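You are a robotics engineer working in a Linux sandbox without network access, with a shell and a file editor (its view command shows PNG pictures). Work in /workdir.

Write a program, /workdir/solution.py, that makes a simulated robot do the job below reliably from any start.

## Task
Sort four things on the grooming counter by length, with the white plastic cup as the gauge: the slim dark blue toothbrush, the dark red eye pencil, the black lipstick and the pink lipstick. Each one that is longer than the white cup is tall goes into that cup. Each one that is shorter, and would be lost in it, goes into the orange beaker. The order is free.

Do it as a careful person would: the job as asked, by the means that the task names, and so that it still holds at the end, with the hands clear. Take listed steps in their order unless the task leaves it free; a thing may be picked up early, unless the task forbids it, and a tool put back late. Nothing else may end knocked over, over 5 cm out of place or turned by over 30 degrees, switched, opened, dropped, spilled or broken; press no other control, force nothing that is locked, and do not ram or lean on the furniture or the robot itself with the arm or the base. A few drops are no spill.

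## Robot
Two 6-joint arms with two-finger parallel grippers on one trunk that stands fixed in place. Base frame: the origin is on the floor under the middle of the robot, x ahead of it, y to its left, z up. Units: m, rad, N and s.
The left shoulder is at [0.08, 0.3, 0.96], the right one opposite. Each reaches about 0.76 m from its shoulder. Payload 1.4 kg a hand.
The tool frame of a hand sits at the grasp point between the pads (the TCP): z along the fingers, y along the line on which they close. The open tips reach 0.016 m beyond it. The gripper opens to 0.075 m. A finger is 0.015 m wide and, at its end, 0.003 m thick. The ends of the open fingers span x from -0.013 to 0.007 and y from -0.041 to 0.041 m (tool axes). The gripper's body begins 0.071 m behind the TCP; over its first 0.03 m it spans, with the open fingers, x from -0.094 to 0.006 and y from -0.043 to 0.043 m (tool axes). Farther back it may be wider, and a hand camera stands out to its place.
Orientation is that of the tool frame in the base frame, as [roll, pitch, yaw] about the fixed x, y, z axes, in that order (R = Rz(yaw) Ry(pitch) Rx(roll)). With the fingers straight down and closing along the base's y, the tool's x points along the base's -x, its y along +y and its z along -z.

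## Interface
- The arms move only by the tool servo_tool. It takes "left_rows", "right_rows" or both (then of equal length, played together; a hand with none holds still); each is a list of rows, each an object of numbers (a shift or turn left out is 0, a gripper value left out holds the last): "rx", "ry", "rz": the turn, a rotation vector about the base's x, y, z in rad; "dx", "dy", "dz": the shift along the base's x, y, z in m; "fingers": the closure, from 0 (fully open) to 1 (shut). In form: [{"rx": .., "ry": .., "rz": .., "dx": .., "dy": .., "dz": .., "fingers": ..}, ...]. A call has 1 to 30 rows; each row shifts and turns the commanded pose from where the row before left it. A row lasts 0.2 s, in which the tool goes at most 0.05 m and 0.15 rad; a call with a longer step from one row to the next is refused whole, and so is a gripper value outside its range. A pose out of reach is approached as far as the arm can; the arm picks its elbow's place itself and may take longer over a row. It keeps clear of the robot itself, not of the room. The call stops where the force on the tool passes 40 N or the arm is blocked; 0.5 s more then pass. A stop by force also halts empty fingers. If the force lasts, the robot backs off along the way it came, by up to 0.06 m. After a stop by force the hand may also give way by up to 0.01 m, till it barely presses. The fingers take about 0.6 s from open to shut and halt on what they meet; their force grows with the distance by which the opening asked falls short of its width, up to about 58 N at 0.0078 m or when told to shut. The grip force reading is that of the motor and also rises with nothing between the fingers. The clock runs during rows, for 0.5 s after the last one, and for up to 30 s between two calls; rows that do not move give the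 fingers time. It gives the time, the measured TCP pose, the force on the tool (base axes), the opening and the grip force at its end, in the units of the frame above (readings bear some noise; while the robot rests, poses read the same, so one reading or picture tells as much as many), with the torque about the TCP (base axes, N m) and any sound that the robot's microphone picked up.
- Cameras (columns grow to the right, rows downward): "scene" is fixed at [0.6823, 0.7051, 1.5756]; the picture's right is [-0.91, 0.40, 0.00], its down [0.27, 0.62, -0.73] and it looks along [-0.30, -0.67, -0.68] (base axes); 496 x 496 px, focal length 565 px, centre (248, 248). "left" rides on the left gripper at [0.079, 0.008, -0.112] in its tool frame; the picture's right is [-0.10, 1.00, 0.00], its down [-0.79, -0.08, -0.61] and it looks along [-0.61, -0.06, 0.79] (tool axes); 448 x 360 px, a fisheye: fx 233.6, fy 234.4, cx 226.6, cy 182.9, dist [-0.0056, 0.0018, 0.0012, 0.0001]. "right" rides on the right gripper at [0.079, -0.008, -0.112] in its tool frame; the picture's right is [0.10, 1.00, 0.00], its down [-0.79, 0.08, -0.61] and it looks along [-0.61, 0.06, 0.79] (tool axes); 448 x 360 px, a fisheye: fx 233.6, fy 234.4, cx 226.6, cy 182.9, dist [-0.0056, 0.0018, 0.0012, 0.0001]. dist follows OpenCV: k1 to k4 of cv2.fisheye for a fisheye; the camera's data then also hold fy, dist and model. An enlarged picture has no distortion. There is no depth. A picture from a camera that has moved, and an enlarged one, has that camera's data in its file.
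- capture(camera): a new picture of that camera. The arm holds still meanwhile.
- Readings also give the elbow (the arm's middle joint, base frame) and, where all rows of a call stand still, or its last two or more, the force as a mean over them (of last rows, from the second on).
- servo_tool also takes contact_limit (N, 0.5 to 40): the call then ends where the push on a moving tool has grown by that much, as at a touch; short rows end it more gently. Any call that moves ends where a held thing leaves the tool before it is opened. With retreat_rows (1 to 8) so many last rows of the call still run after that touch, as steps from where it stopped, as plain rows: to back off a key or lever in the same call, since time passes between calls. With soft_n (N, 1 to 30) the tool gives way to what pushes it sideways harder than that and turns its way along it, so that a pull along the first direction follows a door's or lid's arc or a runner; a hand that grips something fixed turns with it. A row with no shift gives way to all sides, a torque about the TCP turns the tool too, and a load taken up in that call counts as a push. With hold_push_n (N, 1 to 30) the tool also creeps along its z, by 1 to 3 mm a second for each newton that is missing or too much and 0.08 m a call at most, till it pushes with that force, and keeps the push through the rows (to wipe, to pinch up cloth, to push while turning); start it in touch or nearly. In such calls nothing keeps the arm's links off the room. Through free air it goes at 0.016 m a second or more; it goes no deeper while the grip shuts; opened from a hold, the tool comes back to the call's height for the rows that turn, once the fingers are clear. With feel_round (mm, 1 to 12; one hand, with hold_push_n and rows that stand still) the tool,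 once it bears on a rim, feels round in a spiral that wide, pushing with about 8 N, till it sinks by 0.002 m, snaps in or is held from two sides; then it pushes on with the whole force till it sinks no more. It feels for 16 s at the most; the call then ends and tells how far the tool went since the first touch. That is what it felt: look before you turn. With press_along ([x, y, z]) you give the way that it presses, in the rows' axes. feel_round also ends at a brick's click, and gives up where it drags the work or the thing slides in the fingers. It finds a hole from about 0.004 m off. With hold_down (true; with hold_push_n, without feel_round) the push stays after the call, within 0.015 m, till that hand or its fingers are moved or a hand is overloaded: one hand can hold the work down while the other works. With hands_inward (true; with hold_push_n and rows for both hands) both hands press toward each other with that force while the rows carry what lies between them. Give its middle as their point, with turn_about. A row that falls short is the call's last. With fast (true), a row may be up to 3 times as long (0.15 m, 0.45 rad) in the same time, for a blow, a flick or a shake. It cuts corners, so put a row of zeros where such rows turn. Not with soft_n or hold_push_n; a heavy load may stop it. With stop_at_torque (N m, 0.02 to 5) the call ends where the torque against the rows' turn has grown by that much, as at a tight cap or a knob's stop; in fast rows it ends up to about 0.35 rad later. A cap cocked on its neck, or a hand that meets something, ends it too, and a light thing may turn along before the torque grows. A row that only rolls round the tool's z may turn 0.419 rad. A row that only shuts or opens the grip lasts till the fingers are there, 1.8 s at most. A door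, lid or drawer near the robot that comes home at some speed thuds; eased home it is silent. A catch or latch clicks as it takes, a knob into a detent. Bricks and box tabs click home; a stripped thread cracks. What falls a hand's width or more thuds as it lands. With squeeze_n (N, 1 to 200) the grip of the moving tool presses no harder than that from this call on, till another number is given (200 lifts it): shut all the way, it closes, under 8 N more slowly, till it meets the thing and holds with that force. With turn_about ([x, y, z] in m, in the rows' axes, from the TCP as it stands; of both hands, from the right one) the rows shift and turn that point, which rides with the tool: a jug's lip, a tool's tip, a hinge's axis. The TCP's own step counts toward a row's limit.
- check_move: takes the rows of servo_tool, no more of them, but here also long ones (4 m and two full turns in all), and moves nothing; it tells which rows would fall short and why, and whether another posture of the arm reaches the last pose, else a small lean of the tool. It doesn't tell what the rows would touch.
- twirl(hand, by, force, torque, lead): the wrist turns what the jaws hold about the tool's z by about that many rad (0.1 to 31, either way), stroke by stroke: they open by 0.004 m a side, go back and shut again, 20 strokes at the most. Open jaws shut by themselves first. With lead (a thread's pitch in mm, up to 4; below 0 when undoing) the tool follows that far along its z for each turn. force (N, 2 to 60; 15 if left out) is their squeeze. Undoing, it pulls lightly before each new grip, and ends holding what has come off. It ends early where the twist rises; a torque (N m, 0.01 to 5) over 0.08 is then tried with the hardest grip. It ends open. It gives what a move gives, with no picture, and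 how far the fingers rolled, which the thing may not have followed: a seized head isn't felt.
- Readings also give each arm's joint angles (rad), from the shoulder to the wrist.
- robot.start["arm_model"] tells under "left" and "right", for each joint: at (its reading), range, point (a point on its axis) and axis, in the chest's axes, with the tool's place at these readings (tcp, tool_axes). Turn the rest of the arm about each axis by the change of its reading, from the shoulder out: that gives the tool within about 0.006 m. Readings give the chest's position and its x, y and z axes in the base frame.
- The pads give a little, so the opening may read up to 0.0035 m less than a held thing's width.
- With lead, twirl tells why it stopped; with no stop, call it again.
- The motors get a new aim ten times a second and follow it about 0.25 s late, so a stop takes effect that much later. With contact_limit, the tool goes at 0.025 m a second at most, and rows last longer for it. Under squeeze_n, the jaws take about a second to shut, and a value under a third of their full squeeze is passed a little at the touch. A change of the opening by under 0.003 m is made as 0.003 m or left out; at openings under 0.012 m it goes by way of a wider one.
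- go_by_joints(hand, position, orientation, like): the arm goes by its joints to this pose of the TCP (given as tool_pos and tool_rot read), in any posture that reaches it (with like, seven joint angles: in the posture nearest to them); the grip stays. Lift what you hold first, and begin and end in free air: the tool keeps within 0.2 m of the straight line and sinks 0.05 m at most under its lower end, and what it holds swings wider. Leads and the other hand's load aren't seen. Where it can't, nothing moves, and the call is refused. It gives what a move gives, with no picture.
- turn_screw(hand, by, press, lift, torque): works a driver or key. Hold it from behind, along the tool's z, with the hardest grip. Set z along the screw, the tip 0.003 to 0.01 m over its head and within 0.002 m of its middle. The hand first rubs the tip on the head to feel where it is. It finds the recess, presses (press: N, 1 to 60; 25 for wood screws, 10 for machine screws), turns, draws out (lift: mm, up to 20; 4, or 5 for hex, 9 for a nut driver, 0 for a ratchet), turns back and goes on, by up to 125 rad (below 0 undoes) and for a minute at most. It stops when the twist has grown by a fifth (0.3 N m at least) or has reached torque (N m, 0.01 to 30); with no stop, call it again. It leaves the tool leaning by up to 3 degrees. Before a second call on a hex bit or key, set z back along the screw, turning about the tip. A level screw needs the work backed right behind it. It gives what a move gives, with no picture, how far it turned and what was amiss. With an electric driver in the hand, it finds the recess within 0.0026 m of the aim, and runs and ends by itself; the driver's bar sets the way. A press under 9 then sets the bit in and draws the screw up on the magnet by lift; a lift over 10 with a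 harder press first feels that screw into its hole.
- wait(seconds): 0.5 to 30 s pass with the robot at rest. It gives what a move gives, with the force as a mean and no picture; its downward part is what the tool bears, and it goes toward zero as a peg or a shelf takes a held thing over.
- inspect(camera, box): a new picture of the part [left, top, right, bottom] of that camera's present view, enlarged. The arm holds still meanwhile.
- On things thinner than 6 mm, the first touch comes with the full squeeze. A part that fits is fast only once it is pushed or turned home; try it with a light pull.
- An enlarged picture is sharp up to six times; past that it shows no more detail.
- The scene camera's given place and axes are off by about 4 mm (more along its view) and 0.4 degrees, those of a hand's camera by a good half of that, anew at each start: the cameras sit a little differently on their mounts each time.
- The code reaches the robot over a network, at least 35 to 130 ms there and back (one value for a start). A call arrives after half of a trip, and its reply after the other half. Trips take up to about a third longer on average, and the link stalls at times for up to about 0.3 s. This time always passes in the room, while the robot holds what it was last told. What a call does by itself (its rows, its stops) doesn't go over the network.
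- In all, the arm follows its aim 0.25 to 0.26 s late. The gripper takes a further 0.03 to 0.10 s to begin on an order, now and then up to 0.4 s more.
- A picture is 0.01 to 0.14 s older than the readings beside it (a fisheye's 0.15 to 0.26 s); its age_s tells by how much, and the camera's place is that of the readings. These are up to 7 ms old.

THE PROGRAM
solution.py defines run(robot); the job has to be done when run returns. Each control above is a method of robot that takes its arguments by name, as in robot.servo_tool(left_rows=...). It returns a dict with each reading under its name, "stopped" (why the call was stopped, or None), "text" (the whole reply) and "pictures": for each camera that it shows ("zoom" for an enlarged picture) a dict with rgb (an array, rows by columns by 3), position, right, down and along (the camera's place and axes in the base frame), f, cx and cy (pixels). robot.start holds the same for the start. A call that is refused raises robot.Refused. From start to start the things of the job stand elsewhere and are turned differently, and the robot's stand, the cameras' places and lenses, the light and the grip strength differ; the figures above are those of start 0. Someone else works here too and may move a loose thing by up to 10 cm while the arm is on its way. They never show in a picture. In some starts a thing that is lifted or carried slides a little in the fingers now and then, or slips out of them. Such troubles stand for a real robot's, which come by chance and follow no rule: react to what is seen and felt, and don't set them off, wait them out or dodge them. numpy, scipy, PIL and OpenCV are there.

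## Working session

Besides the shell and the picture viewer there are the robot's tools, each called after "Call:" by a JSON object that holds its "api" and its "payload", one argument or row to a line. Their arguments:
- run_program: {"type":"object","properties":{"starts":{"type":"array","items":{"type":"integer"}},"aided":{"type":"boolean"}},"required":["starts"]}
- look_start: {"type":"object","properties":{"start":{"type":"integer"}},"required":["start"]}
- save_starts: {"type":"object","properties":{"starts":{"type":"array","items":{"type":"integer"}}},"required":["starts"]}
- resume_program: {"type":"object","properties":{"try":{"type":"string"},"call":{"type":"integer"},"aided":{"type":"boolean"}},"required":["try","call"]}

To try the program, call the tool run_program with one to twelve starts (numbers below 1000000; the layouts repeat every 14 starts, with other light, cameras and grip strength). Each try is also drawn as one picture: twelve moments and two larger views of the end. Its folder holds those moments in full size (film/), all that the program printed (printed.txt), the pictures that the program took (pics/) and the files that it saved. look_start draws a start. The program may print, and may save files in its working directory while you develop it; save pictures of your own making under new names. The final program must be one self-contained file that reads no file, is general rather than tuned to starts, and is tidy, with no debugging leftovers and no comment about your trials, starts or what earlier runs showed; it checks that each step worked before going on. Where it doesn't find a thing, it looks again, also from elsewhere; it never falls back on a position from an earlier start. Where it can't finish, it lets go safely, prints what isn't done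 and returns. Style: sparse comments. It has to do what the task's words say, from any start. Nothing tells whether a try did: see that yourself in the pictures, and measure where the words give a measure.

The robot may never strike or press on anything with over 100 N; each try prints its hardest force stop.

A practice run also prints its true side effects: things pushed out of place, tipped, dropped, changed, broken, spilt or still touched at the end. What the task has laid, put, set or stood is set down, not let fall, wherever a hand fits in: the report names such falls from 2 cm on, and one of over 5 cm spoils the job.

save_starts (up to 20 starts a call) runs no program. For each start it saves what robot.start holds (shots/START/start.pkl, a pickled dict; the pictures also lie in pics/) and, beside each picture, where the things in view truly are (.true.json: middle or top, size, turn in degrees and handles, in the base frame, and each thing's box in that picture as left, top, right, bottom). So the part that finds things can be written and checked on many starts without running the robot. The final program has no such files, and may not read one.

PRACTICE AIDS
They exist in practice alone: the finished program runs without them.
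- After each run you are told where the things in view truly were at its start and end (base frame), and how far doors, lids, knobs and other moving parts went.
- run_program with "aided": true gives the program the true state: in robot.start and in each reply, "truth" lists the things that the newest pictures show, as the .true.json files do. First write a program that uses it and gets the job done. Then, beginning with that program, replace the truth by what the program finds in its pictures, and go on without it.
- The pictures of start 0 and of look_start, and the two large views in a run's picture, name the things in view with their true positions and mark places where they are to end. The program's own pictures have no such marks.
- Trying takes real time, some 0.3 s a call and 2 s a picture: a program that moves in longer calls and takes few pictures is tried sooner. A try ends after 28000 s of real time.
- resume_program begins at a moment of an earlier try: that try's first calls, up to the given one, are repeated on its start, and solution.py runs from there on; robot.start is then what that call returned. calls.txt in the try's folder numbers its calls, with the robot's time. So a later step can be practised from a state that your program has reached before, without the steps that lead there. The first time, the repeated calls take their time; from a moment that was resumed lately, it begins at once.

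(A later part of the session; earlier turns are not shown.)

View /tmp/a.png

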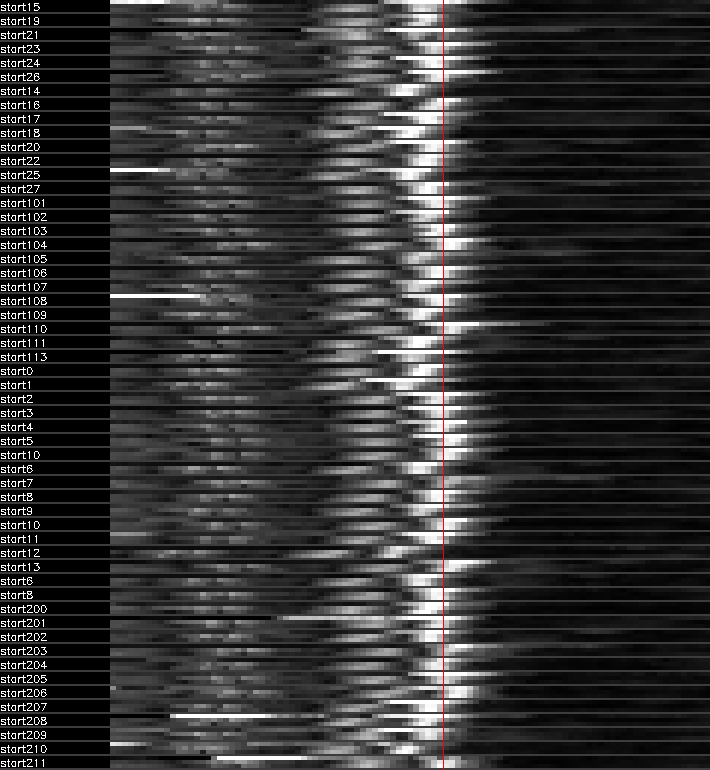

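```bash
cd /workdir; ls; wc -l src/*.py; cat src/p3.py
```

```text
__pycache__
build.sh
dev
pics
runs
shots
solution.py
src
src_v1
src_v2
src_v3
src_v4
src_v5
start0
  271 src/p1.py
  342 src/p2.py
  286 src/p3.py
  306 src/p4.py
  288 src/p5.py
 1493 total


# ---------------------------------------------------------------- the model of the counter

class World:
    """A thing's place is None on the counter, else the arm that holds it or the vessel that it is in."""
    CELL, CORNER, CELLS = 0.01, np.array([0.3, -0.75]), (70, 150)

    def __init__(self, robot):
        self.robot, self.rng = robot, np.random.default_rng(0)
        self.belief = Filter()
        self.belief.add(np.zeros(6), [0.004] * 3 + [0.006] * 3)
        self.arms = [Arm(robot, "left", 1.0, self.belief), Arm(robot, "right", -1.0, self.belief)]
        self.things = make_things()
        self.cup, self.beaker, *self.items = self.things
        for thing in self.things:
            thing.slot = self.belief.add(np.r_[0, 0, 0, Z], [0.01] * 5 + [0.06])
            thing.foot, thing.axis = np.split(self.belief.x[thing.slot], 2)
        self.counter_tone, self.in_hand = {}, None
        self.survey, self.origin = [], {}
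        self.edge = np.array([0.0, 0.0])
        self.clutter = np.zeros(self.CELLS)

    def put(self, thing, foot, axis, place=None):
        """Starts a thing's estimate afresh, as loose as its place leaves it; its size is kept."""
        along, slot = unit(thing.axis), thing.slot
        size_sd = np.sqrt(along @ self.belief.P[slot, slot][3:, 3:] @ along)
        a = unit(axis)
        spread = [np.r_[0, 0, 0, size_sd * a]]
        if place is not None:
            pivot = (place.tool()[0] - foot) @ a if isinstance(place, Arm) else thing.length / 2
            spread += [np.r_[0.004 * e, 0, 0, 0] for e in (X, Y, Z)] + [0.1 * np.r_[-pivot * e, e] for e in across(a)]
        else:
            spread += [np.r_[sd * e, 0, 0, 0] for sd, e in zip((0.008, 0.008, 0.0004), (X, Y, Z))]
            spread += [0.1 * np.r_[-np.cross(Z, a) * thing.length / 2, np.cross(Z, a)]]
        self.belief.reset(slot, np.r_[foot, axis], np.array(spread))
        thing.known, thing.place = True, place

    def evidence(self, views, thing, foot, axis):
        return np.sum([view.support(thing, foot, axis, 0.002) for view in views], 0)

    def score(self, views, thing, foot, axis, place=None):
        """The share of the outline that fits; a small thing that may be anywhere needs more of it in sight."""
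        found, sight = self.evidence(views, thing, foot, axis)
        return found / (sight + (0.2 if thing.wall or place else 0.5))

    def poses(self, thing, place, upright, params):
        """Foot and axis for rows of search parameters."""
        scale = norm(thing.axis)
        if isinstance(place, Arm):
            p, R = place.tool()
            axis = (col(np.sin(params[:, 2])) * X + col(np.cos(params[:, 2])) * Z) @ R.T
            return p - col(params[:, 0]) * axis + col(params[:, 1]) * np.cross(axis, R[:, 1]), axis * scale
        if place is not None:
            foot = place.foot + col(params[:, 0]) * level(params[:, 1]) + 0.008 * Z
            return foot, unit(Z + params[:, 2:] @ [X, Y]) * scale
        spot = params[:, :2] @ [X, Y] + TOP * Z
        if upright:
            return spot, Z * scale + 0 * spot
        axis = level(params[:, 2]) * scale
        return spot + thing.radius * Z - axis * thing.length / 2, axis

    def search_counter(self, views, thing, upright, around, radius):
        low = np.maximum(around[:2] - radius, [0.38, -0.7])
        high = np.minimum(around[:2] + radius, [0.9, 0.7])
        colour, s0, _, s1, _ = thing.parts[0]
        z = TOP + ((s0 + s1) / 2 if upright else thing.radius)
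        grid = np.stack(np.mgrid[low[0]:high[0]:0.003, low[1]:high[1]:0.003, z:z + 0.5], -1).reshape(-1, 3)
        hits = np.full(len(grid), 1e-6)
        for view in views:
            pixels = view.project(grid)
            hits += sample(view.colours[colour], pixels) * view.visible(grid, pixels, thing)
        count = 12000 if colour == "plain" else 2500 if upright else 6000
        heading = self.rng.uniform(-np.pi, np.pi, count)
        spots = grid[self.rng.choice(len(grid), count, p=hits ** 3 / (hits ** 3).sum())]
        if not upright:
            spots = spots + col(thing.length / 2 - self.rng.uniform(s0, s1, count)) * level(heading)
        seeds = np.c_[spots[:, :2], heading]
        low, high = seeds.min(0) - 0.02, seeds.max(0) + 0.02
        return self.refine(views, thing, None, upright, seeds, low, high, [0.008, 0.008, 0.1])

    def other_way(self, views, thing, foot, axis):
        """The best lying pose near this one with the ends swapped."""
        middle = foot + axis * thing.length / 2 + col(np.linspace(-0.05, 0.05, 51)) * axis
        seeds = np.c_[middle[:, :2], np.full(51, np.arctan2(-axis[1], -axis[0]))]
        low, high = seeds.min(0) - 0.1, seeds.max(0) + 0.1
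        return self.refine(views, thing, None, False, seeds, low, high, [0.003, 0.003, 0.03])

    def oddness(self, thing, place, foot, axis):
        """How unlikely poses are, whatever the pictures show."""
        middle = foot + axis * thing.length / 2
        stick = foot[:, None] + axis[:, None] * col(np.linspace(0.03, 0.97, 8) * thing.length)
        if isinstance(place, Arm):
            return 0.1 * ramp(norm(foot - thing.foot) + thing.length * norm(axis - thing.axis), 0.005, 0.05)
        if place is not None:
            return (30 * np.maximum(0.7 * thing.radius - distance_to(place, stick).min(1), 0)
                    + 0.1 * ramp(norm(middle - thing.middle), 0.003, 0.015) * (not thing.slim))
        reach = np.min([norm((middle - root(arm.side))[:, :2]) for arm in self.arms], 0)
        value = 0.3 * ramp(reach, 0.72, 0.85) + 0.15 * (self.ground(middle) > 0) + (self.inset(middle) < -0.01)
        for vessel in (self.cup, self.beaker):
            if vessel.seen and not thing.wall:
                value += vessel.contains(stick).any(1)
        if thing.fell_at is not None:
            value += 0.2 * ramp(norm((middle - thing.fell_at)[:, :2]), 0.15, 0.5)
        elif thing.known and thing.place is None:
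            value += 0.08 * (np.abs(axis[:, 2] - thing.axis[2]) > 0.5)
            value -= 0.06 * ramp(norm(middle - thing.middle), 0.03, 0.005)
        if thing in self.origin:
            elsewhere = norm(middle - self.origin[thing]) > 0.6 * thing.length
            value += elsewhere * np.maximum(self.score(self.survey, thing, foot, axis) - 0.2, 0)
        return value

    def refine(self, views, thing, place, upright, seeds, low, high, steps):
        def cost(params):
            foot, axis = self.poses(thing, place, upright, params)
            return self.oddness(thing, place, foot, axis) - self.score(views, thing, foot, axis, place)

        params, value = minimise(cost, low, high, self.rng, seeds, 250, 5, np.array(steps) / np.subtract(high, low))
        foot, axis = self.poses(thing, place, upright, params[None])
        return -value, foot[0], axis[0], place

    def search_vessel(self, views, thing, vessel):
        low, high = [0, -4, -1.5, -1.5], [vessel.wall[0] - thing.radius, 4, 1.5, 1.5]
        seeds = self.rng.uniform(low, high, (4000, 4))
        seeds[:, 2:] *= self.rng.random((4000, 1))
        return self.refine(views, thing, vessel, False, seeds, low, high, [0.005, 0.3, 0.1, 0.1])

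    def search_hand(self, views, thing):
        """A held thing may have swung between the pads or slid down, but hardly up."""
        p, R = thing.place.tool()
        axis = unit(thing.axis) @ R
        angle = np.arctan2(axis[0], axis[2])
        now = np.array([(p - thing.foot) @ R @ axis, (thing.foot - p) @ R @ np.cross(axis, Y), angle])
        span, sliding = np.array([0.018, 0.01, 0.7]), 0.013 * unit(thing.axis)[2] * X
        low, high = sliding - span, sliding + span
        seeds = now + self.rng.uniform(low, high, (2000, 3)) * self.rng.random((2000, 1))
        return self.refine(views, thing, thing.place, False, seeds, now + low, now + high, [0.004, 0.002, 0.06])

    def search(self, views, thing, wide):
        """The thing's likeliest pose: score, foot, axis and place. A change of place has to show more plainly."""
        if isinstance(thing.place, Arm):
            return self.search_hand(views, thing)
        found = []
        if thing.place is None or wide:
            anywhere = not thing.known or wide and thing.place is None
            around, radius = (np.zeros(3), 2.0) if anywhere else (thing.middle, 0.14)
            stances = [True] if thing.wall else [False] if thing.slim else [True, False]
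            found += [self.search_counter(views, thing, upright, around, radius) for upright in stances]
            if thing.slim:
                found.append(self.other_way(views, thing, *found[0][1:3]))
        for vessel in (self.cup, self.beaker):
            if vessel is thing.place or wide and thing.fell_near(vessel):
                value, *pose = self.search_vessel(views, thing, vessel)
                found.append((value + 0.15 * (vessel is thing.place), *pose))
        return max(found, key=lambda result: result[0])

    def recheck(self, views, things, wide):
        """Confirms each thing where it is thought to be; seeks it if it is wanted or that place is plainly empty."""
        for view in views:
            view.shade()
        for thing in things:
            found, sight = self.evidence(views, thing, thing.foot, thing.axis) * thing.known
            now = self.score(views, thing, thing.foot, thing.axis, thing.place) * thing.known
            held = isinstance(thing.place, Arm)
            thing.seen |= found > 0.45 * sight + 0.05
            if thing in wide or not thing.seen and (sight > 0.35 or not thing.known):
                value, foot, axis, place = self.search(views, thing, thing in wide)
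                if value > (max(0.25, now + 0.02) if held else max(0.42, now + (0.03 if thing in wide else 0.12))):
                    for content in self.items:
                        if content.place is thing:
                            content.foot += foot - thing.foot
                    if thing.lies and not thing.slim and axis @ thing.axis < -0.5:
                        foot, axis = thing.reversed(foot, axis)
                    self.put(thing, foot, axis, place)
                    thing.seen = True
                    for view in views:
                        view.shade()
            thing.gone = not thing.seen and found < 0.25 * sight - 0.1

    def align(self, view, things):
        """Finds the hand camera's pose roughly; gives the change of the filter's values that it takes."""
        P = self.belief.P
        spread = np.linalg.cholesky(view.slopes @ P @ view.slopes.T + 1e-12 * np.eye(6))
        view.shade()

        def cost(params):
            shift, R = params @ spread.T[:, :3], flip(turn(params @ spread.T[:, 3:]))
            return 0.008 * dot(params, params) - sum(
                view.support(t, view.eye + apply(R, t.foot - view.eye - shift), R @ t.axis, 0.004)[0] for t in things)

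        seeds = np.vstack([np.zeros(6), self.rng.normal(0, 1.2, (1500, 6))])
        params = minimise(cost, [-4] * 6, [4] * 6, self.rng, seeds, 200, 4, 0.06)[0]
        return P @ view.slopes.T @ np.linalg.solve(spread.T, params)

    def fit(self, views, start):
        """The filter's update from all outlines; start is the part of the present values that is only a guess."""
        belief = self.belief
        prior, information = belief.x - start, np.linalg.inv(belief.P)
        pairs, open_hands = [], [view for view in views if view.arm and view.arm.width > 0.07]
        for view in views:
            for thing in self.things:
                found, sight = view.support(thing, thing.foot, thing.axis, 0.004) if thing.seen else (0, 0)
                if found > 0.3 * sight + 0.03:
                    pairs.append((view, thing))
        for narrowing in (1, 0.8, 0.6, 0.4, 0.3, 0.2, 0.2):
            rows = [row for view, thing in pairs for row in view.measure(thing, narrowing)]
            rows += [row for view in open_hands for row in view.measure_fingers(narrowing)]
            H = information + sum(slopes.T @ (slopes * col(weight)) for slopes, _, weight in rows)
            pull = sum(slopes.T @ (offset * weight) for slopes, offset, weight in rows)
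            belief.x += np.linalg.solve(H, pull + information @ (prior - belief.x))
            for view in views:
                view.locate()
        belief.P = np.linalg.inv(H)

    def update(self, views, wide=()):
        """Takes in new pictures: first the fixed camera's, whose pose is the surest, then the hands'."""
        things = [t for t in self.things if t.place is None or t in wide]
        for thing in self.things:
            thing.seen = False
            if isinstance(thing.place, Arm):
                self.put(thing, *self.carried(thing.place), thing.place)
            self.belief.loosen(thing.slot, 0.0003 * np.eye(6)[:2])
        fixed = [view for view in views if not view.arm]
        guess = np.zeros_like(self.belief.x)
        before = {t: t.middle for t in things if t.known and t not in wide}
        sought = {t: t.known for t in things if t not in before}
        self.recheck(fixed, [t for t in things if t in before or not t.known], wide)
        self.fit(fixed, guess)
        wide = [*wide, *(t for t in before if norm(t.middle - before[t]) > 0.02)]
        for view in views:
            if view.arm:
                view.locate()
                guess[view.arm.slot] = self.align(view, [t for t in things if t.known])[view.arm.slot]
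        self.belief.x += guess
        for view in views:
            view.locate()
        self.recheck(views, things, wide)
        self.fit(views, guess)
        for thing, was_known in sought.items():
            found, sight = self.evidence(views, thing, thing.foot, thing.axis)
            if thing.place is None and found < 0.3 * sight:
                thing.seen, thing.known = False, was_known
        for thing in self.items:
            if isinstance(thing.place, Arm) and thing.seen:
                self.hold(thing, thing.place)

    def map_counter(self, views):
        """Finds the counter's front edge and how high other things stand; later searches discount what shows now."""
        self.survey, self.origin = views, {thing: thing.middle for thing in self.things if thing.known}
        along = np.linspace(-0.45, 0.45, 90)

        def cost(params):
            line = col(params[:, :1] + params[:, 1:] * along) * X + col(along) * Y + TOP * Z
            inner, outer = (views[0].project(line + d * X) for d in (0.005, -0.005))
            step = np.minimum(norm(sample(views[0].tones, inner) - sample(views[0].tones, outer)), 0.25)
            return -(step * sample(views[0].colours["bare"], inner) * views[0].visible(line, inner)).mean(1)

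        self.edge = minimise(cost, [0.35, -0.15], [0.55, 0.15], self.rng)[0]
        cells = np.stack(np.indices(self.CELLS), -1) * self.CELL + self.CORNER
        points = (cells @ [X, Y])[:, :, None] + col(TOP + np.arange(12) * 0.02) * Z
        bare = other = False
        for view in views:
            pixels = view.project(points)
            visible, match = view.visible(points, pixels), sample(view.colours["bare"], pixels)
            bare, other = bare | visible & (match > 0.6), other | visible & (match < 0.3)
        height = 0.02 * np.cumprod(other & ~bare, 2).sum(2) * (self.inset(points[:, :, 0]) > 0.02)
        for thing in self.things:
            if thing.known:
                height[distance_to(thing, points[:, :, 0]) < (0.03 if thing.wall else 0.015)] = 0
        self.clutter = cv2.dilate(height, np.ones((3, 3)))

    def inset(self, points):
        """How far points lie behind the counter's front edge."""
        return points[..., 0] - self.edge[0] - self.edge[1] * points[..., 1]

    def ground(self, points):
        cell = np.clip(((points[..., :2] - self.CORNER) / self.CELL + 0.5).astype(int), 0, np.subtract(self.CELLS, 1))
        return self.clutter[cell[..., 0], cell[..., 1]]

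    def hold(self, thing, arm):
        p, R = arm.tool()
        thing.place, self.in_hand = arm, ((thing.foot - p) @ R, thing.axis @ R)

    def carried(self, arm):
        p, R = arm.tool()
        return p + R @ self.in_hand[0], R @ self.in_hand[1]
```

```bash
cd /workdir; cat dev/edge.py; cat dev/ld.py; cat dev/sub.py; cat build.sh; ls runs
```

```text
import sys,os
exec(open('/workdir/dev/ld.py').read())
import glob
along=np.linspace(-0.45,0.45,120); xs=np.arange(0.35,0.55,0.002)
out={}
for name in sorted(glob.glob('/workdir/runs/0[01][0-9]_*/states.pkl')):
    name=name.split('/')[-2]
    if int(name[:3])<9: continue
    r=Run(name); w=r.w; prof=[]
    for v in w.survey:
        bs=np.linspace(-0.03,0.03,7)
        line=col(xs[:,None,None]+bs[None,:,None]*along)*X+col(along)*Y+TOP*Z
        i,o=(v.project(line+d*X) for d in (0.004,-0.004))
        ok=sample(v.colours['bare'],i)*v.visible(line,i)*v.visible(line,o)
        st=np.clip(sample(v.tones,i)-sample(v.tones,o),-.15,.15)
        prof.append(norm((st*col(ok)).sum(2))/(ok.sum(2)+10))
    out[name]=np.array(prof)
pickle.dump(out,open('/tmp/edge.pkl','wb'))
rows=[]
for n,p in out.items():
    m=p.max(2); im=np.clip(m/0.12,0,1)*255
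    im=cv2.resize(im.astype(np.uint8),(600,12),interpolation=0); im=np.vstack([np.hstack([np.zeros((12,110),np.uint8),im]),np.full((2,710),60,np.uint8)])
    im=cv2.cvtColor(im,cv2.COLOR_GRAY2BGR); cv2.putText(im,n[4:],(0,10),0,.35,(255,255,255)); im[:,110+int((0.46-0.35)/0.002*6)+3]=(0,0,255); rows.append(im)
cv2.imwrite('/tmp/a.png',np.vstack(rows))
import sys,pickle,glob,time
exec(''.join(open(f).read() for f in sorted(glob.glob('/workdir/src/p[1-9].py'))))
np.set_printoptions(precision=2,suppress=True,linewidth=200)
class Run:
    def __init__(s,name):
        s.start,s.log=pickle.load(open('/workdir/runs/'+name+'/log.pkl','rb'));s.S=pickle.load(open('/workdir/runs/'+name+'/states.pkl','rb'))
        s.w=World(s);v=s.at(1,'after');s.w.edge,s.w.clutter=s.S[1]['before']['edge'],s.S[1]['before']['clutter']
        for x in v:x.shade()
        s.w.survey,s.w.origin=v,{t:t.middle for t in s.w.things}
    def at(s,n,when='before'):
        w=s.w;d=s.S[n-1][when];by={o.name:o for o in w.things+w.arms};by[None]=None
        w.belief.x[:]=d['x'];w.belief.P=d['P'].copy();w.in_hand=d['in_hand'];w.counter_tone={by[k]:v for k,v in d['tone'].items()}
        for t,(k,se,pl,f) in zip(w.things,d['things']): t.known,t.seen,t.place,t.fell_at=k,se,by[pl],f
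        for a,v in zip(w.arms,d['arms']): a.p,a.R,a.q,a.width,a.way=v
        s.wide=[by[k] for k in s.S[n-1]['wide']];views=[]
        for name,k,rep in s.log[slice(*s.S[n-1]['calls'])]:
            for cam,pic in rep.get('pictures',{}).items():
                views.append(View(pic,w,by.get(cam)));views[-1].rgb=pic['rgb']
        return views
def desc(t):
    if not t.known: return t.name[:3]+' ?'
    a=unit(t.axis)
    return '%s%s%s@%s el%.0f az%.0f'%(t.name[:3],'' if t.seen else '?','' if t.place is None else '<'+t.place.name[:3]+'>',np.round(t.middle*1e3).astype(int),np.degrees(np.arcsin(a[2])),np.degrees(np.arctan2(a[1],a[0])))
def sub(f,a,b):
    f='/workdir/src/'+f+'.py' if '/' not in f else f
    s=open(f).read();assert s.count(a)==1,(f,a,s.count(a));open(f,'w').write(s.replace(a,b))
def between(f,a,b,new):
    f='/workdir/src/'+f+'.py' if '/' not in f else f
    s=open(f).read();assert s.count(a)==1,(f,a,s.count(a));i=s.index(a);j=s.index(b,i+1) if b else len(s);open(f,'w').write(s[:i]+new+s[j:])
cd /workdir; if [ "$1" = final ]; then cat src/p[1-9].py > solution.py; else cat src/p[1-9].py dev/hook.py > solution.py; fi; python3 -m py_compile solution.py
002_start0
002_start3
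003_start3
004_start0
004_start1
004_start11
004_start12
004_start2
004_start7
004_start8
004_start9
005_start4
005_start5
006_start0
007_start1
007_start10
007_start11
007_start12
007_start2
007_start3
007_start4
007_start5
007_start6
007_start7
007_start8
007_start9
008_start1
008_start12
008_start13
008_start5
008_start7
008_start8
008_start9
009_start15
009_start19
009_start21
009_start23
009_start24
009_start26
010_start14
010_start16
010_start17
010_start18
010_start20
010_start22
010_start25
010_start27
011_start101
011_start102
011_start103
011_start104
011_start105
011_start106
011_start107
011_start108
011_start109
011_start110
011_start111
011_start113
012_start0
012_start1
012_start2
012_start3
012_start4
012_start5
013_start10
013_start6
013_start7
013_start8
013_start9
014_start8
015_start10
015_start11
015_start12
015_start13
015_start6
015_start8
016_start200
016_start201
016_start202
016_start203
016_start204
016_start205
016_start206
016_start207
016_start208
016_start209
016_start210
016_start211
```

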